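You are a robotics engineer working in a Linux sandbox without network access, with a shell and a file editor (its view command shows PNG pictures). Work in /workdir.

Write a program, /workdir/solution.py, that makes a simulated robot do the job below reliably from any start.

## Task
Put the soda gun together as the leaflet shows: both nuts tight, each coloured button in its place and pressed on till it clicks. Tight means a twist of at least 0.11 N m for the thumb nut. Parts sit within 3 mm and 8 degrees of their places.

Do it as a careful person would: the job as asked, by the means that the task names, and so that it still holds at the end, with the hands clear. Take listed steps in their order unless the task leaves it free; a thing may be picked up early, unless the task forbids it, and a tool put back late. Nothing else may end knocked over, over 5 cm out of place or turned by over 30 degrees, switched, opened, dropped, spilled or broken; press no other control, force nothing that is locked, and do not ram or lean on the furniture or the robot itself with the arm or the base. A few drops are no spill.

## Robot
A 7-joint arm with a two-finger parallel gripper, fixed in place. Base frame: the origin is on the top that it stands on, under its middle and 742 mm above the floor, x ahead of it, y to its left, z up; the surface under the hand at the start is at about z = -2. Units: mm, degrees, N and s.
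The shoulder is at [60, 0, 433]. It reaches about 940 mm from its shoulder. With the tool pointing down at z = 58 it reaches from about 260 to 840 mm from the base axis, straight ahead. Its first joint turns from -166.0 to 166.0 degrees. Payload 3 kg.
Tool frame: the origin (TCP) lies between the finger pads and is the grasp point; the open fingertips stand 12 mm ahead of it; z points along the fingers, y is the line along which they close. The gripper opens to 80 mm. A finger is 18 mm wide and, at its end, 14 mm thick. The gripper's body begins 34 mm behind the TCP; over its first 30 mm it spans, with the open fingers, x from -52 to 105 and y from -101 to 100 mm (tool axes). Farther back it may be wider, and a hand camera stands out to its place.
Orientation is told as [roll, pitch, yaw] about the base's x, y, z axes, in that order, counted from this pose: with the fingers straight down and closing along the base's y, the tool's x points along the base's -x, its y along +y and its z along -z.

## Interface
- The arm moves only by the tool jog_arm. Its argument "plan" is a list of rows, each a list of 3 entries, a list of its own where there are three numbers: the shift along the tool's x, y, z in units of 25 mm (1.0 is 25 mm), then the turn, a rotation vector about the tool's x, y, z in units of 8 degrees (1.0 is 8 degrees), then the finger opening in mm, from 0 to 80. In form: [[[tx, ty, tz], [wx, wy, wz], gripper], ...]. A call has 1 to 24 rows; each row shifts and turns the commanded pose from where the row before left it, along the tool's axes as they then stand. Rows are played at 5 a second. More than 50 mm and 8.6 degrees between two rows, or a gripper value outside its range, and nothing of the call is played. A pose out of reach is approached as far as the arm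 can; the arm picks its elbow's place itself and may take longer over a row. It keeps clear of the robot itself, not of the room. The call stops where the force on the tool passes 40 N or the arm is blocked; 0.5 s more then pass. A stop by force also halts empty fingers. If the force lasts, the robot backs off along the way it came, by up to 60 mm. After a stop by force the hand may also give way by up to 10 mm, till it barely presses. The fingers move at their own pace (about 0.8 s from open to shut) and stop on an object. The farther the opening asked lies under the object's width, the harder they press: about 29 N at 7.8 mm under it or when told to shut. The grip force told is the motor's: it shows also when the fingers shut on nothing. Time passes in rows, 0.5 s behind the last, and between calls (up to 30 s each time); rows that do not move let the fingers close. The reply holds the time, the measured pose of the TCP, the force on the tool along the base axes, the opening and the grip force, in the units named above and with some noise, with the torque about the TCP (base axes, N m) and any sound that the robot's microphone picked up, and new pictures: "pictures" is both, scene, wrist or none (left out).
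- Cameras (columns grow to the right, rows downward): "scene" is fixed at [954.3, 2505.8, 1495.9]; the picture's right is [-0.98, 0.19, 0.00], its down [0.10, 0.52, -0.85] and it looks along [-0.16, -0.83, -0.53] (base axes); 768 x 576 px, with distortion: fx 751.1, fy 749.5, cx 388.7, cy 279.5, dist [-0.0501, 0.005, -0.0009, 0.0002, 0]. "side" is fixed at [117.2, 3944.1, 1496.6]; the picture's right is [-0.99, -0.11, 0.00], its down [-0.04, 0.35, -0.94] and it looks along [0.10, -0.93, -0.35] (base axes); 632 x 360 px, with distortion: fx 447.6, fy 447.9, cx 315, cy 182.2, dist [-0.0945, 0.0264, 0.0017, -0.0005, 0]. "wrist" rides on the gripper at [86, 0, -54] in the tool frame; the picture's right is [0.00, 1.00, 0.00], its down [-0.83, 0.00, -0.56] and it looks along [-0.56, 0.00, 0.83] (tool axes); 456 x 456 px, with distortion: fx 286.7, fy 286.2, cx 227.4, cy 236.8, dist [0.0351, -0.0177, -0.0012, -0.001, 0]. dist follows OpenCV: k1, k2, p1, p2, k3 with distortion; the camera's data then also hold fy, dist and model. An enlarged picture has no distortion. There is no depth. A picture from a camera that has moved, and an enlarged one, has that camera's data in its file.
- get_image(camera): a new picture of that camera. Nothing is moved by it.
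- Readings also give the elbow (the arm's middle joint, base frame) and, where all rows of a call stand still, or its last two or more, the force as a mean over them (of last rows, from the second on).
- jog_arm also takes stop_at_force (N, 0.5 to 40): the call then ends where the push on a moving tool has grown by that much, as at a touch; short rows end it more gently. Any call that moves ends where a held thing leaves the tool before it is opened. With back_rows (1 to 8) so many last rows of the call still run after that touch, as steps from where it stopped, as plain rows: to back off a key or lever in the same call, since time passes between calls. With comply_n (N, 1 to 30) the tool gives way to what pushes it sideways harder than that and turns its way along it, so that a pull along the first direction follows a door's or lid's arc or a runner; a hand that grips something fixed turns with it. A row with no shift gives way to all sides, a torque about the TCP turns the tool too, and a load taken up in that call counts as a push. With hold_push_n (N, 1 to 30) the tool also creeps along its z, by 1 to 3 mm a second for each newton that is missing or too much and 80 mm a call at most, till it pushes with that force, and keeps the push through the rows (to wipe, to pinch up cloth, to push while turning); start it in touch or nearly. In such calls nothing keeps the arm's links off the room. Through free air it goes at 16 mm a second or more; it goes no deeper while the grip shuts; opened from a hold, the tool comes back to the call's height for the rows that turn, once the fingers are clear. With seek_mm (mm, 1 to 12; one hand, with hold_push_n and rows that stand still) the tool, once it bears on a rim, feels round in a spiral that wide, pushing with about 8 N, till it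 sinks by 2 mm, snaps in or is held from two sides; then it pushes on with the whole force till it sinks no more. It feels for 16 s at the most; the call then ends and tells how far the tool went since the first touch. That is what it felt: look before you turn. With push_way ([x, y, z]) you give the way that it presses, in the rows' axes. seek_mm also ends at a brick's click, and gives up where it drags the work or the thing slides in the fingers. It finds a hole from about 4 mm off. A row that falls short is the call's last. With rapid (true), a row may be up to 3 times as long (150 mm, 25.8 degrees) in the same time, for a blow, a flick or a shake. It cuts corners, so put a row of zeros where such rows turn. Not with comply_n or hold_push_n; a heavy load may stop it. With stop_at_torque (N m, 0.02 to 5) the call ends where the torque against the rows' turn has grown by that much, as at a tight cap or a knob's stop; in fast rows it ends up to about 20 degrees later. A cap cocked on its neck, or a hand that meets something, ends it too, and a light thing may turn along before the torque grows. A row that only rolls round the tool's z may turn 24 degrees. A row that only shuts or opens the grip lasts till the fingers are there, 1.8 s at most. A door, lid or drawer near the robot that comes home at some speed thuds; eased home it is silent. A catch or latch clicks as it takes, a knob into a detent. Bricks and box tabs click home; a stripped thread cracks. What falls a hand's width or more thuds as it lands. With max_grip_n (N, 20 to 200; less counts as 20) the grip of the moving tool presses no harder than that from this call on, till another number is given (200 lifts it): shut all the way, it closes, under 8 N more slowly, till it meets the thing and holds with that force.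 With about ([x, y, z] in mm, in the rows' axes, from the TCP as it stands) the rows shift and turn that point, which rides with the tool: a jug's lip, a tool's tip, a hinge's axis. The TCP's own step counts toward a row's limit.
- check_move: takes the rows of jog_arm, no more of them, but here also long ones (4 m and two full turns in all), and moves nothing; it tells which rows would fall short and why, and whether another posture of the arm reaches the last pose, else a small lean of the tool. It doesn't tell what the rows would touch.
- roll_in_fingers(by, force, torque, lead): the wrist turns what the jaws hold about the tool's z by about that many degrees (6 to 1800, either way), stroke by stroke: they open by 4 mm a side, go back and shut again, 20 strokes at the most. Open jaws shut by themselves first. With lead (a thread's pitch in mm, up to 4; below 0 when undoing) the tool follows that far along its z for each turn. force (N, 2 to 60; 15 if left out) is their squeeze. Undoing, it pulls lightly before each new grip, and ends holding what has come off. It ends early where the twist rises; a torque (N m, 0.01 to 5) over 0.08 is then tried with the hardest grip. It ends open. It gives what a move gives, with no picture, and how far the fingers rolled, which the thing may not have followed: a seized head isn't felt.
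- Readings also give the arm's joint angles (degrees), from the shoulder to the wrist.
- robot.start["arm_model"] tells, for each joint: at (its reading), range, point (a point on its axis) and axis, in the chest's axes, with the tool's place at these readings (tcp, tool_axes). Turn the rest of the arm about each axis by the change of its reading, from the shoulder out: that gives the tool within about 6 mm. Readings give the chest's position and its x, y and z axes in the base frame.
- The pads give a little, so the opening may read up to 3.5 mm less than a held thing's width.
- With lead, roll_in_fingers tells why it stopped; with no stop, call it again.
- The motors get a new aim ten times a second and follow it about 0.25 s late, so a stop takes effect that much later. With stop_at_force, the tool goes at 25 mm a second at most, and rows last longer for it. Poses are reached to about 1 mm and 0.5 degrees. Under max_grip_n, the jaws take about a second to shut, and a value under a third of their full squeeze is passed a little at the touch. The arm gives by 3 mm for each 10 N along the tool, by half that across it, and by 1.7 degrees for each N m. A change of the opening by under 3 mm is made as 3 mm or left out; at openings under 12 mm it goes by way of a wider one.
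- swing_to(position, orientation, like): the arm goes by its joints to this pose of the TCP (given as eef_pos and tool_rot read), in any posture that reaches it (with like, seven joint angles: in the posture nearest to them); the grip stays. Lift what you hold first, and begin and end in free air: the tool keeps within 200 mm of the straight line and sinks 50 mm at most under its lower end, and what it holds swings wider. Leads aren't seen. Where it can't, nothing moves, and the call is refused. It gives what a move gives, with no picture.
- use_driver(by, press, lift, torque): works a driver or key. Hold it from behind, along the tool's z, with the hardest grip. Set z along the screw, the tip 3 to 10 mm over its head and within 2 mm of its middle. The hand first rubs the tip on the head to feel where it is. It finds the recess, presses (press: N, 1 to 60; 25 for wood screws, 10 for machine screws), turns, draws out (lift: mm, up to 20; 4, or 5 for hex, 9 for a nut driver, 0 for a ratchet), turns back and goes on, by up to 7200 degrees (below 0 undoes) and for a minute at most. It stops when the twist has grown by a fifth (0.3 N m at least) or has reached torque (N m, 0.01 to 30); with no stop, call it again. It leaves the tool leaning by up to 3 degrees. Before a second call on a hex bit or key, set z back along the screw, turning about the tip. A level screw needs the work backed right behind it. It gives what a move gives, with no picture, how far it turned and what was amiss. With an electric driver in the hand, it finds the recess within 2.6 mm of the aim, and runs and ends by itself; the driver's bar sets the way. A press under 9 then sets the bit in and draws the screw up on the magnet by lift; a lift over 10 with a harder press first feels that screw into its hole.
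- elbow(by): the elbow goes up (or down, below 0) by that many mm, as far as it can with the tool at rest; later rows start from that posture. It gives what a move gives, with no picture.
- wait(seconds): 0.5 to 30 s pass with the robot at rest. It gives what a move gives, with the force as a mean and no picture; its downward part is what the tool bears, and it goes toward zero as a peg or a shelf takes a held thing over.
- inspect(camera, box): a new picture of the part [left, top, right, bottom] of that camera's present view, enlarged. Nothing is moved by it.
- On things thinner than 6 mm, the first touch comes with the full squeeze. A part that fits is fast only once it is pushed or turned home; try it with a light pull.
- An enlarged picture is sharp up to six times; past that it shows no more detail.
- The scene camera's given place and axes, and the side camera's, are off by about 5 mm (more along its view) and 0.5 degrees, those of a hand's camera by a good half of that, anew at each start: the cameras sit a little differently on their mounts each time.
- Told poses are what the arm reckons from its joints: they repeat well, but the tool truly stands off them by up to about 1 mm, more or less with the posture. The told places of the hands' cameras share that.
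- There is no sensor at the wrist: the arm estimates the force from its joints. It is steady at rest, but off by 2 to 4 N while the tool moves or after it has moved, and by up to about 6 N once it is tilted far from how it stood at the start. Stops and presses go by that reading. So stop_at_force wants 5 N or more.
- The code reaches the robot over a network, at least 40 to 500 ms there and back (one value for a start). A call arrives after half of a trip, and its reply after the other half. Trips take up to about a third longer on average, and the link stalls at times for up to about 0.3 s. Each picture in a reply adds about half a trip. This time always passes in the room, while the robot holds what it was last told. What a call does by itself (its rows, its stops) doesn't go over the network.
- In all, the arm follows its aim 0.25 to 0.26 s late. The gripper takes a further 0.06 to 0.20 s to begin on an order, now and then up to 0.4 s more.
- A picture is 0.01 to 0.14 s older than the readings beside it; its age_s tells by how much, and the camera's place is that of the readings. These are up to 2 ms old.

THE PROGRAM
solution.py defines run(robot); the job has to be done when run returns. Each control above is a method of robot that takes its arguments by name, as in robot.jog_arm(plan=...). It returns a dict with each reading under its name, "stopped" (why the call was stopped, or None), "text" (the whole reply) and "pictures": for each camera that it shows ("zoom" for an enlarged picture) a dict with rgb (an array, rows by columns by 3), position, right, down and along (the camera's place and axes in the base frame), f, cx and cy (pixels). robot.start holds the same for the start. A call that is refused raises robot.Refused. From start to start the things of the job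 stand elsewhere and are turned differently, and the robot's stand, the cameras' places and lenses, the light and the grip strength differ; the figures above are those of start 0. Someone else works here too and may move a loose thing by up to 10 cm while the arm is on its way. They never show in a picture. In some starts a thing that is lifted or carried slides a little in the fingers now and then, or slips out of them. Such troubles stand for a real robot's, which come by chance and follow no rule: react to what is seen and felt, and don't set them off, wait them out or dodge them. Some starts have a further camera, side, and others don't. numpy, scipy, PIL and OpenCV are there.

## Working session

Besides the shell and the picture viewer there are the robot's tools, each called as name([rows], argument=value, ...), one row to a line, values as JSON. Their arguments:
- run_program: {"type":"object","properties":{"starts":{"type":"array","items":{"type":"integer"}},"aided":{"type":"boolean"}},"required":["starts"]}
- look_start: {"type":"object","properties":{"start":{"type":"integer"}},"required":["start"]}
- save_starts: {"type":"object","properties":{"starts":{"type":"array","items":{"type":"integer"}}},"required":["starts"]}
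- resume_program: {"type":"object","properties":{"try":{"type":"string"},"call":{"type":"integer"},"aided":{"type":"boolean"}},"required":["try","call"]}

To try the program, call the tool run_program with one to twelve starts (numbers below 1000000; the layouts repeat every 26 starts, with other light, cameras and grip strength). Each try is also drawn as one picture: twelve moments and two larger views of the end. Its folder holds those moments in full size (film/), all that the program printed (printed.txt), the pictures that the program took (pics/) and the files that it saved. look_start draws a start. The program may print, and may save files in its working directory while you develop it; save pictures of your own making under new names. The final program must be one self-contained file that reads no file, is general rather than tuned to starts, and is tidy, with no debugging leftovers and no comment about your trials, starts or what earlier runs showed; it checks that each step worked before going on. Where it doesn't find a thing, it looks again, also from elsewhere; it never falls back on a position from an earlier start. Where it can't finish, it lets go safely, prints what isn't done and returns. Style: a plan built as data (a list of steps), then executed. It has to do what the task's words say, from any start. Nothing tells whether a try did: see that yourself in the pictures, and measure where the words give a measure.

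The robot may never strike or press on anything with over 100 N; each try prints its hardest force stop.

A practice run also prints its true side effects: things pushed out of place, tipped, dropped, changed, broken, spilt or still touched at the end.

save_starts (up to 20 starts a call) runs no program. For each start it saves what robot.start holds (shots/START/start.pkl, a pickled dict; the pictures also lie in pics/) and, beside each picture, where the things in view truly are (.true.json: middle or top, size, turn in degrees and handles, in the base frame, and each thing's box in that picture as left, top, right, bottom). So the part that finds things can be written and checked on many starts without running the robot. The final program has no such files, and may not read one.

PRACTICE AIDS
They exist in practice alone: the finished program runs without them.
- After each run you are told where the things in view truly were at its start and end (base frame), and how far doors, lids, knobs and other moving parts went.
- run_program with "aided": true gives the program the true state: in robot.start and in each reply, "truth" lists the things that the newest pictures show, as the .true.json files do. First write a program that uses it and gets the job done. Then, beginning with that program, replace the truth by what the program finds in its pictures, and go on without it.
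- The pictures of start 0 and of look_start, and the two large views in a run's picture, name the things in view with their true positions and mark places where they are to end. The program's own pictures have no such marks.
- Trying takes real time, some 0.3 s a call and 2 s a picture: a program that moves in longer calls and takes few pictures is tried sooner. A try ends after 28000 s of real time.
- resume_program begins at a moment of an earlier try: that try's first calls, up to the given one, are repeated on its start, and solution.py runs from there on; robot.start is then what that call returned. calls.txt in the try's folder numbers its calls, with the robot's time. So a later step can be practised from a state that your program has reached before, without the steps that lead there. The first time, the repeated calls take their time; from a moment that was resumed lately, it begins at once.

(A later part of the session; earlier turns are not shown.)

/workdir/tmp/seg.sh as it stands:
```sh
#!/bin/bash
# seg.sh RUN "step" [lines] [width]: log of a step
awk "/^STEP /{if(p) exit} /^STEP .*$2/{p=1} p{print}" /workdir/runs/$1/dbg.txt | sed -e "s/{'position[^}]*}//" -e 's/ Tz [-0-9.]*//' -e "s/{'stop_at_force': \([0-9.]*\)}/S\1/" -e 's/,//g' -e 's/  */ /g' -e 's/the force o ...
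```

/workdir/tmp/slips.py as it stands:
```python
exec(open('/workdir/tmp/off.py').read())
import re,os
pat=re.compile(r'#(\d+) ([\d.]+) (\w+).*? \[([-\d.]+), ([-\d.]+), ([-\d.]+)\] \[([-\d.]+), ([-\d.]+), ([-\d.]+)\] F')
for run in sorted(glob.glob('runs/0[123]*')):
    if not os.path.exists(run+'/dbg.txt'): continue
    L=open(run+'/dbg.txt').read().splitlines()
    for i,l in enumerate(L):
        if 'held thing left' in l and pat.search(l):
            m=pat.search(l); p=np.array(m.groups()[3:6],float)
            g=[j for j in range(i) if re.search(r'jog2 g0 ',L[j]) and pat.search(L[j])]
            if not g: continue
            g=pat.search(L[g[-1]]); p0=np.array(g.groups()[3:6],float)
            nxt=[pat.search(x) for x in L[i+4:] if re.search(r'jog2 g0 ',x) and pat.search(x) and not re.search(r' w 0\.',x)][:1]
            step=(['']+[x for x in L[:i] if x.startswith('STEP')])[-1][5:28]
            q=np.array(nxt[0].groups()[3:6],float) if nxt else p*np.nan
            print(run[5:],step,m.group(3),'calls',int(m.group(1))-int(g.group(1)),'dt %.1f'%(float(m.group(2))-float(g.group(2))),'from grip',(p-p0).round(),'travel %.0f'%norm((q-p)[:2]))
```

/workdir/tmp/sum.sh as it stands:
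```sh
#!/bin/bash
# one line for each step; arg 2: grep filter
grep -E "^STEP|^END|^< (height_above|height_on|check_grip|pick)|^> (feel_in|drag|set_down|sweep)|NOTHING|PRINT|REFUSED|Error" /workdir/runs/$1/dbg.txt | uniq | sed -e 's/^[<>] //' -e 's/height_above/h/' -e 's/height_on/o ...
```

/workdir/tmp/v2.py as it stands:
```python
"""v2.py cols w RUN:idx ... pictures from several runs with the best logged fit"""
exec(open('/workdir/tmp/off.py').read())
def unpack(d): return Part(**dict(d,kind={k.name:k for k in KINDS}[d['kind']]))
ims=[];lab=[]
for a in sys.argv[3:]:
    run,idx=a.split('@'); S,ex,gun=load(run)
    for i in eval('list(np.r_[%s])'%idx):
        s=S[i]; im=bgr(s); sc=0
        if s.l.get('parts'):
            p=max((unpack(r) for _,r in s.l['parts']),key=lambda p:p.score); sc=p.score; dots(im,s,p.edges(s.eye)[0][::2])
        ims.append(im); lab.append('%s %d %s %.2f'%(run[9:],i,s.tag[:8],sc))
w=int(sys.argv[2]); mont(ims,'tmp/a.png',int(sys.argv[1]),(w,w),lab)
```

```bash
cd /workdir && sed -i 's#runs/0\[123\]\*#runs/0[34]*#' tmp/slips.py && python3 tmp/slips.py | grep -E "^0(38|39|4)"; for r in runs/038_* runs/040_* runs/041_*; do echo -n "$r: "; grep -c "held thing left" $r/printed.txt; done | paste - - - -
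```

```text
040_start158 put on the button plate jog6 calls 1 dt 1.4 from grip [ 1.  0. 39.] travel 0
040_start433 put on the button plate swing_to calls 8 dt 8.8 from grip [-86.   2.  85.] travel 48
040_start433 put on the red button c swing_to calls 10 dt 11.4 from grip [ 83.  77. 106.] travel 83
040_start434 put on the button plate jog6 calls 1 dt 2.0 from grip [-0. -1. 56.] travel 8
040_start434 put on the button plate swing_to calls 11 dt 13.0 from grip [-177.  190.   85.] travel 57
040_start435 put in valve 4 call 301 jog6 calls 1 dt 2.0 from grip [ 0. -0. 54.] travel 55
040_start437 put on the button plate swing_to calls 4 dt 5.6 from grip [-16.  20.  96.] travel 1
040_start437 put on the button plate jog1 calls 11 dt 11.4 from grip [-121.   96.  112.] travel nan
041_start158 put on the button plate jog6 calls 1 dt 1.8 from grip [ 0. -0. 56.] travel 2
041_start325 put in valve 4 call 328 swing_to calls 6 dt 8.6 from grip [-72. 162.  94.] travel 215
041_start325 put on the button plate jog6 calls 1 dt 1.5 from grip [ 0.  0. 34.] travel 1
041_start325 put on the button plate jog6 calls 1 dt 2.1 from grip [ 0. -1. 56.] travel 1
041_start325 put on thumb nut 1 call swing_to calls 14 dt 14.1 from grip [366. -77. 111.] travel 6
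041_start342 put on thumb nut 1 call swing_to calls 5 dt 7.9 from grip [-67.  19.  61.] travel 51
041_start433 put on the button plate jog6 calls 1 dt 1.6 from grip [ 0. -0. 44.] travel 135
041_start434 put in valve 5 call 363 swing_to calls 4 dt 5.7 from grip [  1.   1. 109.] travel 228
041_start434 put on thumb nut 2 call swing_to calls 7 dt 9.4 from grip [ 73. -74. 108.] travel 7
041_start434 put on thumb nut 2 call jog5 calls 1 dt 1.5 from grip [ 0.  0. 30.] travel 2
041_start434 put on the blue button  swing_to calls 5 dt 6.1 from grip [ 2. 69. 82.] travel 85
041_start435 put in valve 6 call 513 swing_to calls 6 dt 7.7 from grip [ 16.  -5. 118.] travel 42
041_start435 put on the yellow butto swing_to calls 11 dt 12.9 from grip [ 36.  87. 142.] travel 158
041_start435 put on the red button c swing_to calls 5 dt 6.1 from grip [41. 85. 58.] travel 11
041_start435 put on the white button swing_to calls 9 dt 10.7 from grip [ 40.  95. 101.] travel 161
041_start436 put on the button plate swing_to calls 2 dt 2.9 from grip [ 0. -0. 56.] travel 6
041_start436 put on the button plate jog6 calls 1 dt 2.0 from grip [-0.  0. 53.] travel 4
041_start437 put in valve 3 call 290 swing_to calls 6 dt 7.7 from grip [-48. 120. 105.] travel 59
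041_start437 put on thumb nut 1 call jog6 calls 1 dt 1.9 from grip [-0. -1. 54.] travel 62
041_start437 put on thumb nut 1 call swing_to calls 19 dt 22.4 from grip [ 159. -203.  122.] travel 242
runs/038_start428: 0	runs/038_start429: 0	runs/038_start430: 0	runs/038_start431: 2
runs/038_start432: 0	runs/038_start433: 1	runs/038_start434: 2	runs/038_start435: 1
runs/038_start436: 2	runs/038_start437: 1	runs/038_start438: 0	runs/038_start439: 0
runs/040_start158: 1	runs/040_start213: 0	runs/040_start217: 0	runs/040_start315: 0
runs/040_start325: 0	runs/040_start342: 0	runs/040_start431: 0	runs/040_start433: 2
runs/040_start434: 1	runs/040_start435: 1	runs/040_start436: 0	runs/040_start437: 2
runs/041_start158: 1	runs/041_start213: 0	runs/041_start217: 0	runs/041_start315: 0
runs/041_start325: 4	runs/041_start342: 1	runs/041_start431: 0	runs/041_start433: 1
runs/041_start434: 3	runs/041_start435: 4	runs/041_start436: 2	runs/041_start437: 3
```

```bash
cd /workdir && sed -i 's#runs/0\[34\]\*#runs/0[0-3]*#' tmp/slips.py && python3 tmp/slips.py | cut -c1-110; sed -i 's#runs/0\[0-3\]\*#runs/0[4-9]*#' tmp/slips.py; ls runs | cut -c1-3 | uniq -c | tr '\n' ' '
```

```text
016_start0  jog19 calls 9 dt 38.7 from grip [ -2.  -2. -76.] travel nan
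025_start0  jog2 calls 1 dt 1.1 from grip [0. 1. 8.] travel nan
026_start10 put in valve 6 call 334 swing_to calls 3 dt 4.8 from grip [-56.  -6. 102.] travel 75
027_start134 put on the button plate jog6 calls 1 dt 1.9 from grip [ 0. -1. 55.] travel nan
027_start141 put in valve 1 call 44  swing_to calls 2 dt 3.4 from grip [ 49. -47.  82.] travel 180
027_start154 put on thumb nut 2 call jog6 calls 1 dt 2.3 from grip [-0. -1. 55.] travel 45
028_start158 put on the yellow butto jog6 calls 1 dt 1.5 from grip [-0. -0. 47.] travel 16
028_start158 put on the green button jog6 calls 1 dt 2.1 from grip [-0.  0. 55.] travel 40
028_start169 put in valve 5 call 317 jog6 calls 1 dt 1.8 from grip [ 0.  0. 54.] travel 187
029_start158 put on thumb nut 2 call jog6 calls 1 dt 2.0 from grip [-1.  0. 55.] travel 2
029_start158 put on the blue button  swing_to calls 2 dt 3.6 from grip [42. -1. 71.] travel 96
029_start195 put on the button plate jog6 calls 1 dt 1.5 from grip [ 0. -0. 37.] travel nan
031_start213 put on the button plate swing_to calls 2 dt 3.2 from grip [-34.   2.  68.] travel nan
031_start214 put in valve 5 call 484 jog6 calls 1 dt 1.7 from grip [11. 20. 48.] travel 2
032_start141 put on the button plate jog6 calls 1 dt 1.7 from grip [-0.  0. 54.] travel 0
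032_start217 put on thumb nut 1 call swing_to calls 2 dt 3.5 from grip [ -46. -140.  120.] travel 127
032_start217 put on thumb nut 2 call jog6 calls 1 dt 1.6 from grip [-0.  1. 44.] travel 28
032_start217 put on the green button swing_to calls 3 dt 5.0 from grip [  36. -108.  101.] travel 71
034_start325 put on the red button c swing_to calls 3 dt 6.0 from grip [195. 101. 112.] travel 47
034_start325 put on the green button swing_to calls 2 dt 3.4 from grip [66. 21. 60.] travel 31
034_start328 put on the button plate swing_to calls 2 dt 4.0 from grip [-136.  -14.   96.] travel 68
034_start331 put on the button plate jog6 calls 1 dt 2.1 from grip [-0.  1. 55.] travel 1
034_start331 put on the orange butto jog6 calls 1 dt 1.5 from grip [ 0. -0. 41.] travel 5
034_start333 put in valve 3 call 278 jog6 calls 1 dt 2.2 from grip [ 0.  0. 55.] travel 159
036_start213 put in valve 3 call 303 swing_to calls 2 dt 3.5 from grip [  6.   3. 163.] travel 118
036_start342 put on the button plate jog6 calls 1 dt 1.7 from grip [ 0. -0. 39.] travel 1
036_start342 put on thumb nut 2 call jog6 calls 1 dt 1.9 from grip [-0. -0. 41.] travel 1
036_start342 put on thumb nut 2 call swing_to calls 2 dt 3.8 from grip [62. 32. 60.] travel 52
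036_start353 put on the button plate jog6 calls 1 dt 1.9 from grip [ 1. -0. 44.] travel 1
      1 002       1 004       1 005       4 006       1 007       2 008      12 009      12 010       1 011       1 012       1 013       1 015       1 016       1 017       4 018       1 019       1 020       1 021       1 022       1 023       1 024       1 025       6 026      10 027      12 028      12 029       1 030      12 031      12 032      12 033      12 034       6 035      12 036       1 037      12 038       1 039      12 040      12 041 
```

```bash
cd /workdir && for r in 433 435 325 213 158; do echo "== $r"; grep -n -B4 "passed its limit" runs/041_start$r/dbg.txt | sed -e "s/{'position[^}]*}//" -e 's/,//g' -e 's/  */ /g' | cut -c1-170 | head -20; done
```

```text
== 433
1262- #948 1787.2 jog2 g0 [503.1 116.9 90.1] [0.2 -0.1 -179.9] F [-2.1 -0.3 -0.9] Tz 0.04 w 0.0 27.5 q [11 30 1 140 -6 9 -160]
1263- #949 1790.2 swing_to [494.8 114.8 73.8] [-0.1 0.0 149.7] F [-2.4 -0.9 -1.3] Tz -0.12 w 0.0 28.1 q [16 32 0 141 4 5 -138]
1264- #950 check every row is in reach
1265- #951 1792.8 jog2 g0 {'stop_at_force': 12} [495.5 115.0 28.2] [-0.1 0.0 149.9] F [-2.4 -0.4 -1.5] Tz 0.07 w 0.0 27.5 q [15 41 0 137 3 1 -137]
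1266: #952 1796.8 jog24 g0 {'stop_at_force': 5} [495.2 115.0 19.3] [-0.1 0.0 149.9] F [-1.3 0.4 -1.3] Tz -0.04 w 0.0 0.0 q [15 42 0 136 3 0 -137] stops so far: 1 the hard
--
1289- #967 1827.1 swing_to [491.6 117.2 74.6] [-0.2 0.1 -30.0] F [-1.9 1.0 -0.9] Tz -0.08 w 0.0 29.1 q [15 32 0 141 1 6 44] stops so far: 1 the hardest at 40 N
1290- #968 check every row is in reach
1291- #969 1829.6 jog2 g0 {'stop_at_force': 12} [491.6 116.6 28.6] [-0.1 0.1 -29.9] F [-2.0 -0.4 -0.8] Tz -0.07 w 0.0 28.7 q [15 40 0 137 1 1 43] stops so far: 1 the hard
1292- #970 1834.1 jog24 g0 {'stop_at_force': 5} [492.1 116.5 19.1] [-0.2 0.1 -29.9] F [-1.8 -0.2 1.2] Tz 0.02 w 0.0 29.0 q [15 42 0 136 1 0 43] stops so far: 1 the hardes
1293: #971 1835.0 jog11 g0 {'stop_at_force': 20} [492.3 116.3 19.2] [-0.2 0.1 -29.9] F [-2.5 0.6 -1.1] Tz -0.08 w 0.0 0.1 q [15 42 0 136 1 0 43] stops so far: 2 the harde
1294:PRINT put on the yellow button: stopped in row 2: the force on the tool passed its limit at 40 N (the readings are from after the stop); the commanded pose is now th
--
1311- #981 1851.8 jog2 g0 [507.0 91.9 90.3] [0.1 -0.1 134.8] F [-2.3 0.1 -0.2] Tz -0.19 w 0.0 28.8 q [10 30 0 141 -1 8 -122] stops so far: 2 the hardest at 40 N
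1312- #982 1860.0 swing_to [488.8 117.4 74.0] [0.2 -0.1 -45.0] F [-1.6 -0.1 -1.3] Tz -0.13 w 0.0 28.3 q [14 32 0 142 -1 4 61] stops so far: 2 the hardest at 40 N
1313- #983 check every row is in reach
1314- #984 1862.6 jog2 g0 {'stop_at_force': 12} [487.9 117.4 28.3] [0.2 -0.1 -45.0] F [-2.7 -0.1 -0.4] Tz -0.02 w 0.0 28.5 q [15 40 0 138 -1 0 61] stops so far: 2 the har
1315: #985 1866.9 jog24 g0 {'stop_at_force': 5} [488.5 117.3 19.2] [0.1 -0.2 -45.0] F [-2.7 -0.6 -0.1] Tz -0.09 w 0.0 0.2 q [15 42 0 137 -1 0 61] stops so far: 3 the hard
== 435
954- #720 1112.0 jog21 g0 {'stop_at_force': 7.0} [258.6 497.3 81.7] [-0.2 -36.4 -95.6] F [3.8 1.1 -2.6] Tz -0.06 w 51.5 29.2 q [66 51 4 94 -12 71 -185] stopped in row 16:
955-> height_above 
956-< height_above 6.6
957-> feel_in
958: #721 1113.3 jog3 g0 {'hold_push_n': 8 'seek_mm': 4 'push_way': [0.6 0.0 0.8]} [258.8 496.9 78.8] [-0.1 -36.4 -95.6] F [2.9 1.3 -2.1] Tz -0.06 w 51.5 28.9 q [66 51 4 
== 325
1278- #903 1318.1 jog2 g0 [578.6 150.3 98.9] [0.2 0.1 164.9] F [-2.2 -0.4 -0.4] Tz 0.17 w 0.0 20.0 q [14 35 1 125 -3 18 -146]
1279- #904 1320.0 swing_to [587.6 161.7 83.9] [-0.1 -0.1 119.9] F [1.8 0.2 0.9] Tz 0.13 w 0.0 20.1 q [18 38 0 122 1 18 -104]
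1280- #905 check every row is in reach
1281- #906 1322.6 jog2 g0 {'stop_at_force': 12} [587.5 161.2 38.8] [-0.1 -0.1 120.0] F [-2.2 1.0 -0.1] Tz 0.04 w 0.0 20.0 q [17 45 0 119 1 15 -104]
1282: #907 1326.8 jog24 g0 {'stop_at_force': 5} [587.9 161.4 29.1] [-0.3 -0.1 120.0] F [-1.6 0.5 2.0] Tz 0.1 w 0.0 0.1 q [17 47 0 118 1 14 -103] stops so far: 1 the harde
== 213
689-< look_again button plate+1 [ 47.9 -123.3 -56.1] s0.79
690- #492 684.0 jog2 g70 [600.7 178.1 71.4] [-0.3 28.0 40.4] F [-1.6 -1.8 1.0] Tz 0.02 w 69.9 0.1 q [25 51 -4 94 -6 60 -15]
691- #493 686.6 jog2 g70 {'stop_at_force': 12} [600.7 178.5 19.4] [-0.3 28.1 40.4] F [-0.9 -1.4 1.5] Tz 0.18 w 69.9 0.1 q [24 58 -4 90 -6 57 -14]
692- #494 687.8 jog3 g70 {'stop_at_force': 12} [600.5 178.5 16.0] [-0.2 28.1 40.4] F [-1.1 -1.1 0.5] Tz 0.15 w 69.9 0.0 q [24 59 -4 90 -6 57 -14]
693: #495 689.6 jog2 g0 [605.6 179.7 27.6] [-0.4 26.6 40.4] F [-0.1 -1.5 4.9] Tz -0.24 w 6.1 28.3 q [24 57 -4 91 -6 56 -14] stops so far: 1 the hardest at 43 N stopped in
== 158
1510-< sweep button+0 [309.6 31.6 -62.4] s0.33 | button+0 [-208.5 183. -61.6] s0.31 | button+0 [-197.9 213. -62.1] s0.30 | button+0 [-194.5 195.5 -61.9] s0.30 | button+0 
1511-> examine button+0 [309.6 31.6 -62.4] s0.33
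1512- #1132 1810.9 swing_to [60.1 -430.3 452.1] [0.1 -0.1 30.0] F [-0.4 0.1 0.7] Tz 0.14 w 80.0 0.1 q [-82 -21 -7 137 -2 63 -117]
1513- #1133 1812.8 swing_to [394.6 -363.2 446.1] [-0.3 -0.6 25.3] F [-23.0 -9.5 0.9] Tz -2.32 w 80.0 0.2 q [-41 -10 -5 127 0 61 -72]
1514: #1134 1813.8 swing_to [397.9 -361.5 446.0] [-0.4 -1.3 23.3] F [-0.5 0.5 -0.1] Tz -0.07 w 80.0 0.1 q [-41 -10 -5 128 0 61 -70] stops so far: 1 the hardest at 44 N st
1515:PRINT put on the blue button: the force on the tool passed its limit at 44 N (the readings are from after the stop); the commanded pose is now the measured one
```

```bash
cd /workdir && sed -n 1495,1530p runs/041_start158/dbg.txt | sed -e "s/{'position[^}]*}//" -e 's/,//g' -e 's/  */ /g' | cut -c1-170; grep -m3 -n "gun" runs/041_start158/dbg.txt | cut -c1-200; ls runs/041_start158 runs/041_start158/film
```

```text
 #1117 1783.4 wait {'seconds': 0.5} [484.0 507.1 262.8] [0.0 -0.2 -14.9] F [-0.6 0.8 0.6] Tz -0.19 w 80.0 0.1 q [51 30 0 101 0 48 64]
 #1118 pic 189 sweep
 #1119 1784.7 swing_to [618.3 387.2 262.4] [0.0 -0.1 -14.9] F [-1.6 1.2 1.8] Tz -0.04 w 80.0 0.1 q [35 33 0 96 0 50 49]
 #1120 1785.8 wait {'seconds': 0.5} [618.1 387.6 262.6] [0.0 -0.2 -14.9] F [-1.5 1.0 1.9] Tz -0.1 w 80.0 0.1 q [35 33 0 96 0 50 49]
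 #1121 pic 190 sweep
 #1122 1788.0 swing_to [464.5 215.7 262.4] [0.0 -0.2 -14.9] F [-0.2 -0.4 1.7] Tz -0.05 w 80.0 0.2 q [30 1 -2 145 0 32 43]
 #1123 1789.1 wait {'seconds': 0.5} [464.8 216.0 262.6] [0.0 -0.2 -14.9] F [-0.1 0.1 1.7] Tz -0.04 w 80.0 0.0 q [30 1 -2 145 0 32 43]
 #1124 pic 191 sweep
 #1125 1790.8 swing_to [405.5 18.6 290.4] [0.1 20.0 -15.1] F [-0.4 -0.1 1.3] Tz 0.11 w 80.0 0.0 q [-2 -10 3 151 7 58 11]
 #1126 1791.9 wait {'seconds': 0.5} [405.6 19.1 290.4] [-0.1 20.0 -15.1] F [-0.4 -0.3 0.7] Tz 0.1 w 80.0 0.1 q [-2 -10 3 151 6 59 11]
 #1127 pic 192 sweep
 #1128 1794.3 swing_to [298.1 -224.8 381.5] [9.1 4.1 8.1] F [0.8 -0.5 0.9] Tz -0.05 w 80.0 0.0 q [-47 -30 3 154 4 65 -55]
 #1129 1796.5 swing_to [60.4 -288.8 452.6] [0.0 0.1 29.9] F [2.1 0.5 1.4] Tz -0.04 w 80.0 0.2 q [-86 -50 -3 158 -2 72 -117]
 #1130 1797.6 wait {'seconds': 0.5} [60.2 -288.8 452.6] [-0.1 0.0 30.0] F [1.3 0.8 1.1] Tz -0.02 w 80.0 0.0 q [-86 -50 -3 158 -2 72 -117]
 #1131 pic 193 sweep
< sweep button+0 [309.6 31.6 -62.4] s0.33 | button+0 [-208.5 183. -61.6] s0.31 | button+0 [-197.9 213. -62.1] s0.30 | button+0 [-194.5 195.5 -61.9] s0.30 | button+0 [-206
> examine button+0 [309.6 31.6 -62.4] s0.33
 #1132 1810.9 swing_to [60.1 -430.3 452.1] [0.1 -0.1 30.0] F [-0.4 0.1 0.7] Tz 0.14 w 80.0 0.1 q [-82 -21 -7 137 -2 63 -117]
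 #1133 1812.8 swing_to [394.6 -363.2 446.1] [-0.3 -0.6 25.3] F [-23.0 -9.5 0.9] Tz -2.32 w 80.0 0.2 q [-41 -10 -5 127 0 61 -72]
 #1134 1813.8 swing_to [397.9 -361.5 446.0] [-0.4 -1.3 23.3] F [-0.5 0.5 -0.1] Tz -0.07 w 80.0 0.1 q [-41 -10 -5 128 0 61 -70] stops so far: 1 the hardest at 44 N stopped
PRINT put on the blue button: the force on the tool passed its limit at 44 N (the readings are from after the stop); the commanded pose is now the measured one
> recover
 #1135 1814.7 jog2 g80 [397.0 -362.3 446.0] [-0.4 -1.0 24.0] F [-1.0 0.0 0.8] Tz -0.15 w 80.0 0.0 q [-41 -10 -5 127 0 61 -70] stops so far: 1 the hardest at 44 N
> sweep 
 #1136 1817.4 swing_to [315.4 -283.8 262.6] [-0.2 0.0 104.7] F [-0.8 0.0 1.7] Tz -0.12 w 80.0 0.1 q [-45 -9 -2 159 0 30 -152] stops so far: 1 the hardest at 44 N
 #1137 1818.5 wait {'seconds': 0.5} [315.4 -283.8 262.6] [-0.2 0.0 105.2] F [-1.3 0.3 2.5] Tz -0.12 w 80.0 0.0 q [-45 -9 -2 159 0 30 -152] stops so far: 1 the hardest at 
 #1138 pic 194 sweep
 #1139 1819.9 swing_to [347.2 -319.6 392.3] [-0.2 0.0 105.2] F [-1.0 -2.4 -0.4] Tz 0.1 w 80.0 0.0 q [-44 -17 -3 143 -1 53 -152] stops so far: 1 the hardest at 44 N
 #1140 1822.7 swing_to [563.1 10.1 392.3] [-0.2 -0.1 -180.0] F [0.0 0.0 0.7] Tz -0.09 w 80.0 0.1 q [0 -5 1 130 0 54 -179] stops so far: 1 the hardest at 44 N
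 #1141 1824.7 swing_to [562.8 11.2 262.3] [-0.1 0.0 -180.0] F [-0.2 -0.2 3.0] Tz -0.01 w 80.0 0.0 q [0 7 1 136 0 35 -178] stops so far: 1 the hardest at 44 N
 #1142 1825.7 wait {'seconds': 0.5} [562.8 11.1 262.3] [-0.1 -0.1 -180.0] F [-0.1 0.0 2.9] Tz -0.01 w 80.0 0.0 q [0 8 1 136 0 35 -178] stops so far: 1 the hardest at 44 N
 #1143 pic 195 sweep
 #1144 1827.5 swing_to [675.8 172.2 262.1] [-0.1 -0.1 -180.0] F [0.9 0.0 0.6] Tz 0.01 w 80.0 0.0 q [14 27 1 106 0 46 -163] stops so far: 1 the hardest at 44 N
 #1145 1828.5 swing_to [715.6 182.7 262.1] [-0.1 -0.2 -180.0] F [-1.3 -0.1 1.5] Tz 0.05 w 80.0 0.1 q [16 33 0 95 0 50 -164] stops so far: 1 the hardest at 44 N
 #1146 1829.6 wait {'seconds': 0.5} [715.6 182.7 262.1] [-0.1 -0.1 -180.0] F [-1.3 -0.3 1.7] Tz 0.04 w 80.0 0.1 q [16 33 0 95 0 50 -164] stops so far: 1 the hardest at 44
 #1147 pic 196 sweep
1:STEP find the gun call 0 real 0
5:   #4 pic 0 find the gun
8:   #7 pic 1 find the gun
runs/041_start158:
calls.txt
dbg.txt
extra.pkl
film
film.png
log.pkl
pics
printed.txt
solution.py

runs/041_start158/film:
00_0s.png
01_71s.png
02_155s.png
03_441s.png
04_752s.png
05_1079s.png
06_1527s.png
07_2083s.png
08_2695s.png
09_3315s.png
10_3873s.png
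11_4300s.png
```

View /workdir/runs/041_start158/film.png

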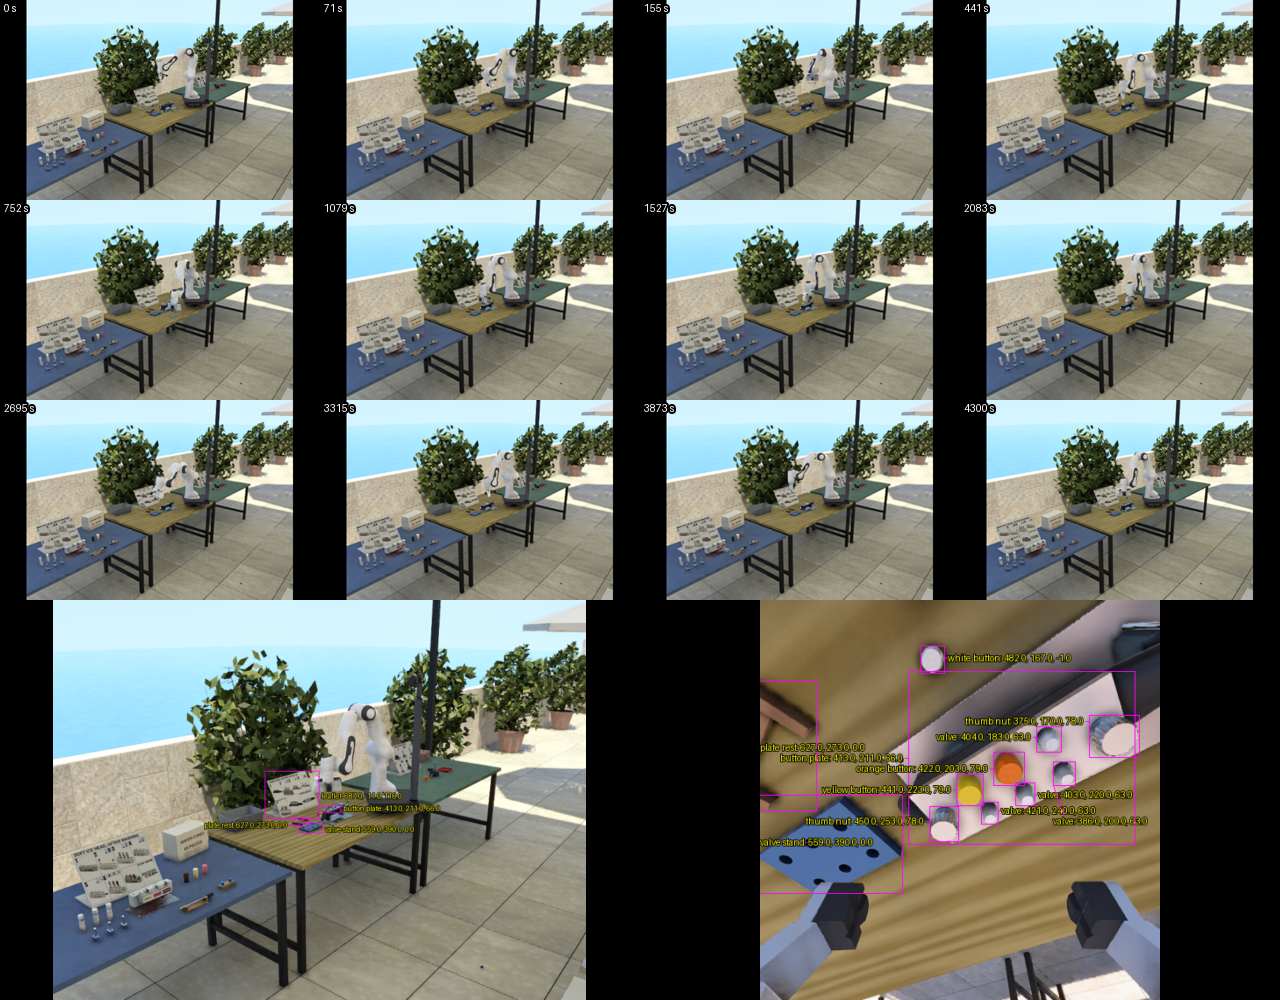

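```bash
cd /workdir && tmp/sum.sh 041_start158 "plate|nut|yellow|orange|blue" 700 | cut -c1-700; grep -n "< examine\|< look_again" runs/041_start158/dbg.txt | cut -c1-140 | head -50
```

```text
 button plate #423;pk [-0. 0. 9.6] 0;PRINT button plate: injected drop;on inf s0.20;examine NOTHING;sweep ;PRINT button plate: fingers missed button plate;on inf s0.21;pk [-42.5 0. -8.3] 15;PRINT button plate: button plate needs a better grip;cg [-41.2 -0. -8.7] 15;set_down ;on inf s0.22;PRINT button plate: stopped in row 6: held thing left tool; commanded pose is now measured one;on inf s0.22;pk [0.3 0. 9.8] -0;cg [ 0.3 0.2 10.5] 0;h -0.8;on -0.0 s0.50;
 thumb nut 1 #601;pk [ 0.1 0. 13. ] 0;PRINT thumb nut 1: injected drop;on inf s0.07;examine NOTHING;sweep ;PRINT thumb nut 1: thumb nut is no longer where it was;on inf s0.04;pk [-1.4 0. 11.1] -30;cg [-1.1 0.4 10.7] -31;h 5.2;on 4.9 s0.45;
 run down thumb nut 1 #705;on 4.9 s0.46;on 3.0 s0.53;on 1.7 s0.47;on 0.0 s0.51;
 tighten thumb nut 1 #734;
 thumb nut 2 #757;pk [-2. 0. 10.2] 152;PRINT thumb nut 2: no clear way was found;cg [-1.7 0.4 10.1] 151;set_down ;on inf s0.03;pk [-3.7 0. 7.8] 75;cg [-3.7 0.6 8.4] 75;h 4.7;on 5.2 s0.50;
 run down thumb nut 2 #880;on 5.2 s0.49;on 3.0 s0.44;on 0.5 s0.42;on 0.0 s0.34;
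 tighten thumb nut 2 #909;
 yellow button #932;pk [0. 0. 8.4] 0;cg [-0. -0. 8.5] -0;h 1.1;on 1.7 s0.70;
 press yellow button home #966;on -0.0 s0.66;
 orange button #975;pk [-0.1 0. 8.4] -0;cg [ 0.7 -0. 8.1] -1;h 1.5;on 2.5 s0.61;
 press orange button home #1009;on 0.9 s0.63;
 blue button #1018;PRINT blue button: button is no longer where it was;examine NOTHING;sweep ; #1102 REFUSED swing_to {'position': [172.25370904621101, 353.9098991179063, 238.25341687278052], 'orientation': [-5.9661234771757; #1105 REFUSED swing_to {'position': [295.47221464937434, 294.8351071426673, 278.7980089825477], 'orientation': [-8.28250520220064;PRINT blue button: force on tool passed its limit at 44 N (readings are from after stop); commanded pose is now measured one;sweep ; #1188 REFUSED swing_to {'position': [-126.75344172789221, 320.35199792642885, 236.3779805026005], 'orientation': [3.1805546814635; #1191 REFUSED swing_to {'position': [-126.75344172789221, 320.35199792642885, 23

147:< examine button plate+1 [ 188.5 -119.1  -52.5] s0.82 [247. 238. 223.]
161:< examine button+1 [-96.5 123.5 -63.8] s0.75 [ 37.  68. 160.]
177:< examine button+1 [-244.9 -138.4  -63.7] s0.70 [210. 112.  34.]
195:< examine button+1 [-368.1 -135.7  -63.8] s0.69 [ 58. 133.  74.]
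212:< examine button+1 [ 12.8 -81.7 -63.4] s0.69 [190. 196. 200.]
229:< examine button+1 [-172.5 -192.3  -63.6] s0.66 [160. 146.  41.]
243:< examine thumb nut+1 [  7.5 127.5 -60.4] s0.62 [219. 213. 197.]
255:< examine thumb nut+1 [-45.  151.7 -60.8] s0.63 [179. 170. 156.]
270:< examine button+1 [  -7.9 -120.8  -63.8] s0.67 [176.  71.  54.]
281:< examine valve+1 [370.6 -84.7 -51.5] s0.60 [151. 153. 151.]
292:< examine valve+1 [133.9  42.1 -51.9] s0.55 [125. 131. 137.]
305:< examine valve+1 [ 57.6 -85.3 -51.6] s0.62 [136. 144. 151.]
316:< examine valve+1 [  14.4 -221.1  -51.9] s0.63 [173. 169. 161.]
328:< examine valve+1 [ -59.9 -145.   -51.9] s0.57 [157. 155. 152.]
341:< examine valve+1 [ 44.9  37.3 -48.9] s0.51 [159. 156. 150.]
350:< look_again valve+1 [370.3 -84.6 -51.5] s0.58
403:< look_again valve+1 [ -59.9 -144.9  -51.9] s0.57
444:< look_again valve+1 [  14.3 -221.2  -51.9] s0.64
486:< look_again valve+1 [ 57.2 -85.4 -51.6] s0.63
525:< look_again valve+1 [133.8  42.3 -51.9] s0.58
567:< look_again valve+1 [ 44.9  37.3 -48.9] s0.58
608:< look_again button plate+1 [ 188.5 -118.9  -52.5] s0.85
653:< examine NOTHING
671:< examine button plate+1 [-35.1 117.9 -55.3] s0.76 [193. 202. 209.]
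678:< look_again button plate+1 [-35.3 117.9 -55.3] s0.76
710:< examine button plate+1 [-34.9 114.8 -55.2] s0.78 [195. 214. 235.]
717:< look_again button plate+1 [-34.7 114.9 -55.2] s0.73
768:< examine button plate+1 [120.7 240.4 -67.1] s0.85 [246. 239. 226.]
775:< look_again button plate+1 [120.4 240.8 -67.1] s0.79
808:< examine button plate+1 [120.5 239.  -67.2] s0.83 [244. 238. 224.]
815:< look_again button plate+1 [120.2 238.9 -67.2] s0.85
860:< look_again thumb nut+1 [  7.4 127.9 -60.4] s0.62
899:< examine NOTHING
918:< examine thumb nut-1 [114.9  16.3 -60.6] s0.56 [124. 111. 104.]
949:< examine thumb nut+0 [-54.2 137.1 -61.4] s0.45 [170. 184. 192.]
958:< look_again thumb nut+0 [-55.1 137.  -61.4] s0.56
1067:< look_again thumb nut-1 [114.7  16.  -60.6] s0.56
1126:< examine thumb nut+0 [ 83.2 198.4 -61. ] s0.42 [162. 173. 171.]
1133:< look_again thumb nut+0 [ 84.  198.8 -61. ] s0.54
1278:< look_again button+1 [-172.2 -192.5  -63.6] s0.74
1336:< look_again button+1 [-245.1 -138.2  -63.7] s0.76
1406:< examine NOTHING
1627:< examine NOTHING
1635:< examine NOTHING
1648:< examine NOTHING
1656:< examine NOTHING
1666:< examine NOTHING
1674:< examine NOTHING
1722:< examine NOTHING
1731:< examine NOTHING
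```

```bash
cd /workdir && cat dev/hook.py | head -120
```

```text
import pickle, time, builtins
np.set_printoptions(precision=2, suppress=True, linewidth=200, legacy='1.25')
LOG=[]; TAG=['']; T0=time.time()
def dbg(*a):
    with open('dbg.txt','a') as f: builtins.print(*a,file=f)
class Spy:
    def __init__(s,robot):
        s.r=robot; s.start=robot.start; s.Refused=robot.Refused; s.last=robot.start; s.n=0; s.truth={}
        if 'wrist' not in (robot.start.get('pictures') or {}):
            s.start=dict(robot.start,pictures=robot.get_image(camera='wrist')['pictures'])
    def __getattr__(s,name):
        def call(**k):
            s.n+=1
            try: r=getattr(s.r,name)(**k)
            except s.Refused as e:
                dbg('   #%d'%s.n,'REFUSED',name,{a:b for a,b in k.items() if a!='plan'},e); raise
            if 'eef_pos' in r:
                s.last=r
                ex=[l[:330] for l in r['text'].split('\n') if l.split(':')[0] not in ('t','eef_pos','tool_rot','ft_force','torque','width','gripper_force','joint angles','elbow','chest position','chest axes','mean force',"joints allow a turn about the tool's z of")]
                dbg('   #%d'%s.n,r['t'],name if name!='jog_arm' else 'jog%d g%g'%(len(k['plan']),k['plan'][-1][2]),{a:(np.round(b,1).tolist() if a!='like' else np.round(b).astype(int).tolist()) for a,b in k.items() if a not in('plan','orientation')} or '',r['eef_pos'],r['tool_rot'],'F',r['ft_force'],'Tz',r['torque'][2],'w',r['width'],r['gripper_force'],'q',[int(q) for q in r['joint angles']],*ex)
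            elif name=='check_move': dbg('   #%d'%s.n,'check',r['text'][:200])
            for kind,v in (r.get('pictures') or {}).items():
                l=dict(v,rgb=cv2.imencode('.png',v['rgb'])[1],kind=kind,tag=TAG[0],p=np.array(s.last['eef_pos']),rot=s.last['tool_rot'],q=s.last['joint angles'],width=s.last['width'],truth=r.get('truth'),call=s.n)
                LOG.append(l); dbg('   #%d'%s.n,'pic',len(LOG)-1,TAG[0])
            return r
        return call
def save(**extra):
    pickle.dump(LOG,open('log.pkl','wb')); pickle.dump(extra,open('extra.pkl','wb'))
```

```bash
cd /workdir && tmp/seg.sh 041_start433 "yellow button" 75 150 | grep -v "swing_to"; echo; tmp/seg.sh 041_start436 "yellow button" 200 150 | grep -E "examine|drag|pic|jog(24|1[0-9]|6)|PRINT" | head -50
```

```text
STEP put on the yellow button call 929 real 3346
> pick button+1 [-178. -67.6 -63.5] s0.70
 #930 1728.6 jog2 g80 [494.5 252.9 138.5] [0.0 0.0 -50.0] F [-1.5 0.0 0.1] w 79.9 0.1 q [61 29 -27 133 34 23 55]
> drag button+1 [-178. -67.6 -63.5] s0.70 
 #931 1753.6 jog2 g0 [494.5 253.0 138.5] [0.0 0.0 -50.0] F [-1.4 -0.1 0.2] w 0.0 26.2 q [61 29 -27 133 34 23 55]
 #933 check every row is in reach
 #934 1759.8 jog2 g0 S12 [473.1 127.4 25.3] [-0.1 0.0 -45.0] F [-1.3 0.1 0.3] w 0.0 25.8 q [17 40 0 140 2 0 60]
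 #935 1763.9 jog24 g0 S5 [473.7 127.4 16.4] [-0.1 0.0 -45.0] F [-1.8 0.7 -0.2] w 0.0 26.0 q [17 42 0 139 2 -1 60] stopped in row 17: FORCE; the comman
 #936 1767.5 jog15 g0 S20 [517.7 127.4 15.1] [-0.1 0.0 -45.0] F [-1.7 -0.2 -1.6] w 0.0 26.5 q [16 44 0 131 2 3 58]
 #937 1769.3 jog6 g0 [517.2 126.7 71.7] [-0.1 0.0 -45.0] F [-2.7 0.8 -1.0] w 0.0 26.1 q [16 34 0 136 2 8 58]
PRINT put on the yellow button: the button had to be drawn clear first
> recover
 #938 1770.3 jog2 g0 [517.4 126.8 71.8] [-0.1 0.0 -45.0] F [-2.4 0.6 -1.3] w 0.0 26.1 q [16 34 0 136 2 8 58]
> examine button+1 [-164. -84.6 -60. ] s1.00
 #939 1772.2 jog2 g80 [517.4 126.8 71.7] [-0.1 0.0 -45.0] F [-2.3 0.7 -1.3] w 79.9 0.0 q [16 34 0 136 2 8 58]
 #942 pic 185 examine
 #947 pic 186 examine
< examine button+0 [-173.6 -85.2 -62.1] s0.67 [145. 131. 56.]
> pick button+0 [-173.6 -85.2 -62.1] s0.67
> drag button+0 [-173.6 -85.2 -62.1] s0.67 
 #948 1787.2 jog2 g0 [503.1 116.9 90.1] [0.2 -0.1 -179.9] F [-2.1 -0.3 -0.9] w 0.0 27.5 q [11 30 1 140 -6 9 -160]
 #950 check every row is in reach
 #951 1792.8 jog2 g0 S12 [495.5 115.0 28.2] [-0.1 0.0 149.9] F [-2.4 -0.4 -1.5] w 0.0 27.5 q [15 41 0 137 3 1 -137]
 #952 1796.8 jog24 g0 S5 [495.2 115.0 19.3] [-0.1 0.0 149.9] F [-1.3 0.4 -1.3] w 0.0 0.0 q [15 42 0 136 3 0 -137] stops so far: 1 the hardest at 40 N 
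 #953 1800.4 jog15 g0 S20 [539.4 113.7 17.5] [-0.1 0.0 149.9] F [-1.4 -0.9 0.1] w 0.0 0.0 q [13 45 0 128 1 6 -138] stops so far: 1 the hardest at 40 N
 #954 1802.2 jog6 g0 [539.4 113.4 74.5] [-0.2 0.1 149.8] F [-2.4 0.9 -0.8] w 0.0 0.0 q [13 35 0 133 0 10 -137] stops so far: 1 the hardest at 40 N
PRINT put on the yellow button: the button had to be drawn clear first
> recover
 #955 1803.2 jog2 g0 [539.4 113.4 74.2] [-0.1 0.0 149.8] F [-2.4 0.9 -0.7] w 0.0 0.2 q [13 35 0 133 0 10 -137] stops so far: 1 the hardest at 40 N
> examine button+0 [-160.4 -102.8 -60. ] s1.00
 #956 1804.9 jog2 g80 [539.4 113.4 74.2] [-0.1 0.0 149.8] F [-2.4 1.0 -0.9] w 79.6 0.0 q [13 35 0 133 0 10 -137] stops so far: 1 the hardest at 40 N
 #959 pic 187 examine
 #962 pic 188 examine
 #965 pic 189 examine
< examine button+0 [-173.8 -86.2 -61.6] s0.46 [144. 121. 60.]
> pick button+0 [-173.8 -86.2 -61.6] s0.46
> drag button+0 [-173.8 -86.2 -61.6] s0.46 
 #966 1820.8 jog2 g0 [507.9 96.8 90.7] [-0.2 0.2 90.0] F [-1.9 -0.5 -1.0] w 0.0 28.6 q [11 30 0 141 -2 8 -75] stops so far: 1 the hardest at 40 N
 #968 check every row is in reach
 #969 1829.6 jog2 g0 S12 [491.6 116.6 28.6] [-0.1 0.1 -29.9] F [-2.0 -0.4 -0.8] w 0.0 28.7 q [15 40 0 137 1 1 43] stops so far: 1 the hardest at 40 N
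 #970 1834.1 jog24 g0 S5 [492.1 116.5 19.1] [-0.2 0.1 -29.9] F [-1.8 -0.2 1.2] w 0.0 29.0 q [15 42 0 136 1 0 43] stops so far: 1 the hardest at 40 N s
 #971 1835.0 jog11 g0 S20 [492.3 116.3 19.2] [-0.2 0.1 -29.9] F [-2.5 0.6 -1.1] w 0.0 0.1 q [15 42 0 136 1 0 43] stops so far: 2 the hardest at 40 N s
PRINT put on the yellow button: stopped in row 2: the force on the tool passed its limit at 40 N (the readings are from after the stop); the commanded
> recover
 #972 1836.1 jog2 g0 [492.3 116.4 19.2] [-0.2 0.1 -29.9] F [-2.5 0.4 -0.9] w 0.0 0.1 q [15 42 0 136 1 0 43] stops so far: 2 the hardest at 40 N
 #973 1837.9 jog6 g0 [492.0 116.5 74.8] [-0.2 0.1 -29.9] F [-2.1 1.6 -1.0] w 0.0 0.1 q [15 32 0 141 1 6 43] stops so far: 2 the hardest at 40 N
> examine button+0 [-172.1 -101. -60. ] s1.00
 #974 1839.7 jog2 g80 [492.0 116.5 74.6] [-0.2 0.2 -29.9] F [-2.2 1.5 -1.1] w 79.6 0.0 q [15 32 0 141 1 6 43] stops so far: 2 the hardest at 40 N
 #977 pic 190 examine
 #980 pic 191 examine
< examine button+0 [-176.1 -85.8 -62.1] s0.58 [127. 115. 53.]
> pick button+0 [-176.1 -85.8 -62.1] s0.58
> drag button+0 [-176.1 -85.8 -62.1] s0.58 
 #981 1851.8 jog2 g0 [507.0 91.9 90.3] [0.1 -0.1 134.8] F [-2.3 0.1 -0.2] w 0.0 28.8 q [10 30 0 141 -1 8 -122] stops so far: 2 the hardest at 40 N
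 #983 check every row is in reach
 #984 1862.6 jog2 g0 S12 [487.9 117.4 28.3] [0.2 -0.1 -45.0] F [-2.7 -0.1 -0.4] w 0.0 28.5 q [15 40 0 138 -1 0 61] stops so far: 2 the hardest at 40 N
 #985 1866.9 jog24 g0 S5 [488.5 117.3 19.2] [0.1 -0.2 -45.0] F [-2.7 -0.6 -0.1] w 0.0 0.2 q [15 42 0 137 -1 0 61] stops so far: 3 the hardest at 40 N 
 #986 1868.7 jog6 g0 S20 [489.7 133.8 18.9] [0.1 -0.2 -44.9] F [-2.0 -0.1 2.4] w 0.0 0.1 q [17 42 0 136 0 0 62] stops so far: 3 the hardest at 40 N
 #987 1870.5 jog6 g0 [488.7 133.0 74.2] [0.1 -0.2 -45.0] F [-2.0 0.1 -1.2] w 0.0 0.0 q [17 32 0 141 0 5 62] stops so far: 3 the hardest at 40 N
PRINT put on the yellow button: the button had to be drawn clear first
> recover
 #988 1871.5 jog2 g0 [489.0 133.1 74.1] [0.1 -0.2 -45.0] F [-1.9 0.0 -1.0] w 0.0 0.1 q [17 32 0 141 0 5 62] stops so far: 3 the hardest at 40 N

> pick button+1 [-224.1 89.7 -63.4] s0.68
 #797 pic 139 look_again
 #802 1567.9 jog6 g0 [185.9 245.6 62.0] [0.1 0.0 0.3] F [-0.6 -0.9 -1.2] w 14.6 32.4 q [62 31 1 167 1 -19 61]
< pick held [0.3 0. 8.2] lean 0
PRINT put on the yellow button: injected drop
 #828 pic 140 height_on
 #832 pic 141 height_on
 #835 pic 142 height_on
> examine button+1 [16.4 9.4 16. ] s1.00
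 #838 pic 143 examine
 #841 pic 144 examine
 #844 pic 145 examine
< examine button+0 [12.6 -4.8 14.6] s0.42 [165. 149. 65.]
> pick button+0 [12.6 -4.8 14.6] s0.42
> drag button+0 [12.6 -4.8 14.6] s0.42 
 #849 1637.8 jog24 g0 S5 [308.6 470.2 95.6] [0.1 -0.1 179.9] F [-1.3 0.1 0.8] w 0.0 24.8 q [61 35 0 127 0 17 -117] stopped in row 21: FORCE; the comma
 #850 1639.7 jog6 g0 S20 [308.1 486.1 95.6] [0.1 -0.1 179.9] F [-2.6 -3.1 5.9] w 0.0 24.8 q [62 36 0 124 0 19 -116]
 #851 1641.8 jog6 g0 [307.5 485.4 150.5] [0.1 -0.1 180.0] F [-2.1 -1.4 -0.5] w 0.0 25.6 q [61 28 1 127 -1 24 -115]
PRINT put on the yellow button: the button had to be drawn clear first
 #854 pic 146 height_on
 #858 pic 147 height_on
 #861 pic 148 height_on
> examine button+0 [20.5 -3.4 16. ] s1.00
 #864 pic 149 examine
 #867 pic 150 examine
< examine button+0 [19.6 -2.5 13.1] s0.55 [164. 146. 66.]
> pick button+0 [19.6 -2.5 13.1] s0.55
> drag button+0 [19.6 -2.5 13.1] s0.55 
 #872 1676.5 jog24 g0 S5 [298.2 472.5 95.5] [0.0 0.0 120.1] F [-0.1 0.7 0.8] w 0.0 24.8 q [61 34 1 127 -2 17 -54] stopped in row 18: FORCE; the comman
 #873 1678.4 jog6 g0 S20 [292.4 457.0 96.5] [-0.3 -0.1 120.0] F [1.0 -0.8 5.0] w 0.0 25.2 q [61 33 1 131 -3 15 -54]
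 #874 1680.4 jog6 g0 [292.1 456.8 148.8] [0.0 0.0 120.1] F [-0.5 0.1 -1.3] w 0.0 24.7 q [60 25 2 133 -2 21 -54]
PRINT put on the yellow button: the button had to be drawn clear first
 #877 pic 151 height_on
 #881 pic 152 height_on
 #884 pic 153 height_on
> examine button+0 [11.9 -0.3 16. ] s1.00
 #887 pic 154 examine
 #890 pic 155 examine
< examine button+0 [12.6 -5.4 13.7] s0.51 [159. 142. 64.]
> pick button+0 [12.6 -5.4 13.7] s0.51
> drag button+0 [12.6 -5.4 13.7] s0.51 
 #895 1717.0 jog24 g0 S5 [308.7 470.3 95.6] [0.2 -0.1 120.0] F [-1.4 1.2 1.0] w 0.0 22.5 q [60 35 1 127 -2 17 -56] stopped in row 19: FORCE; the comma
 #896 1719.0 jog6 g0 S20 [307.3 486.3 95.4] [-0.3 0.0 120.1] F [-1.3 -1.2 4.4] w 0.0 22.7 q [61 36 1 124 -2 18 -54]
 #897 1721.2 jog6 g0 [307.6 485.4 149.8] [-0.3 0.0 120.0] F [-1.6 -0.3 -0.8] w 0.0 22.9 q [60 28 2 127 -3 24 -54]
PRINT put on the yellow button: the button had to be drawn clear first
 #900 pic 156 height_on
 #904 pic 157 height_on
 #907 pic 158 height_on
> examine button+0 [20.4 -3.9 16. ] s1.00
 #910 pic 159 examine
```

```bash
cd /workdir && python3 tmp/v2.py 4 320 "041_start433@185:197" && grep -n "#952\|#970\|#985" runs/041_start433/dbg.txt | cut -c150-600; grep "< examine button" runs/041_start433/dbg.txt | tail -8; tmp/sum.sh 040_start433 "yellow" 500;  tmp/seg.sh 040_start433 "yellow button" 200 150 | grep -E "examine|drag|jog(24|1[0-9]|6)|PRINT" | head -20
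```

```text
, 0, -137] stops so far: 1, the hardest at 40 N stopped in row 17: the force on the tool passed its limit at 40 N (the readings are from after the stop); the commanded pose is now the measured one
, 0, 43] stops so far: 1, the hardest at 40 N stopped in row 19: the force on the tool changed by as much as was asked; the commanded pose now lies on the row's line, as far along as the tool got
-1, 0, 61] stops so far: 3, the hardest at 40 N stopped in row 19: the force on the tool passed its limit at 40 N (the readings are from after the stop); the commanded pose is now the measured one
< examine button plate+1 [-39.9 240.4 -67.2] s0.74 [183. 181. 185.]
< examine button+0 [-173.6  -85.2  -62.1] s0.67 [145. 131.  56.]
< examine button+0 [-173.8  -86.2  -61.6] s0.46 [144. 121.  60.]
< examine button+0 [-176.1  -85.8  -62.1] s0.58 [127. 115.  53.]
< examine button+0 [-179.4  -77.7  -62.1] s0.66 [134. 121.  54.]
< examine button+0 [-180.1  -85.1  -61.8] s0.58 [127. 116.  53.]
< examine button+0 [-180.7  -90.   -62. ] s0.63 [127. 116.  51.]
< examine button+0 [-185.1  -99.2  -61.9] s0.59 [117. 107.  50.]
 yellow button #712;drag button+1 [-178.1 -67.3 -63.4] s0.67 ;PRINT yellow button: button had to be drawn clear first;pk [ 4.3 0. 11.2] -28;cg [ 3.1 0.2 11.9] -27;h 1.3;on 1.2 s0.67;
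 press yellow button home #755;on -0.9 s0.63;

> drag button+1 [-178.1 -67.3 -63.4] s0.67 
 #718 1333.0 jog24 g0 S5 [473.9 127.3 16.6] [0.0 -0.1 -44.8] F [-0.8 0.6 -0.4] w 0.0 28.4 q [17 42 0 139 2 -1 60] stopped in row 19: FORCE; the comman
 #719 1336.6 jog15 g0 S20 [517.4 127.6 16.2] [-0.1 0.0 -44.8] F [-3.6 0.7 2.1] w 0.0 28.6 q [16 44 0 131 1 3 59]
 #720 1338.4 jog6 g0 [517.1 127.2 71.0] [0.0 -0.1 -44.8] F [-1.4 0.0 -1.4] w 0.0 29.3 q [16 34 0 136 2 8 58]
PRINT put on the yellow button: the button had to be drawn clear first
> examine button+1 [-164.1 -84.3 -60. ] s1.00
 #725 pic 122 examine
 #728 pic 123 examine
< examine button+1 [-154.3 -95.5 -63.5] s0.71 [160. 138. 53.]
 #737 1365.5 jog6 g0 [508.2 117.3 64.8] [0.1 -28.1 179.7] F [-1.7 1.0 -1.1] w 14.8 37.0 q [9 40 3 118 5 48 -171]
 #751 1380.6 jog11 g0 S7.0 [559.0 307.2 91.6] [0.0 -27.1 102.9] F [-2.8 1.4 3.4] w 14.8 36.3 q [28 41 0 114 59 30 -127]
 #753 1383.7 jog6 g22 [558.4 307.5 145.3] [0.0 -27.0 103.4] F [-0.3 1.0 0.4] w 21.8 0.1 q [31 33 -2 117 55 33 -123]
```

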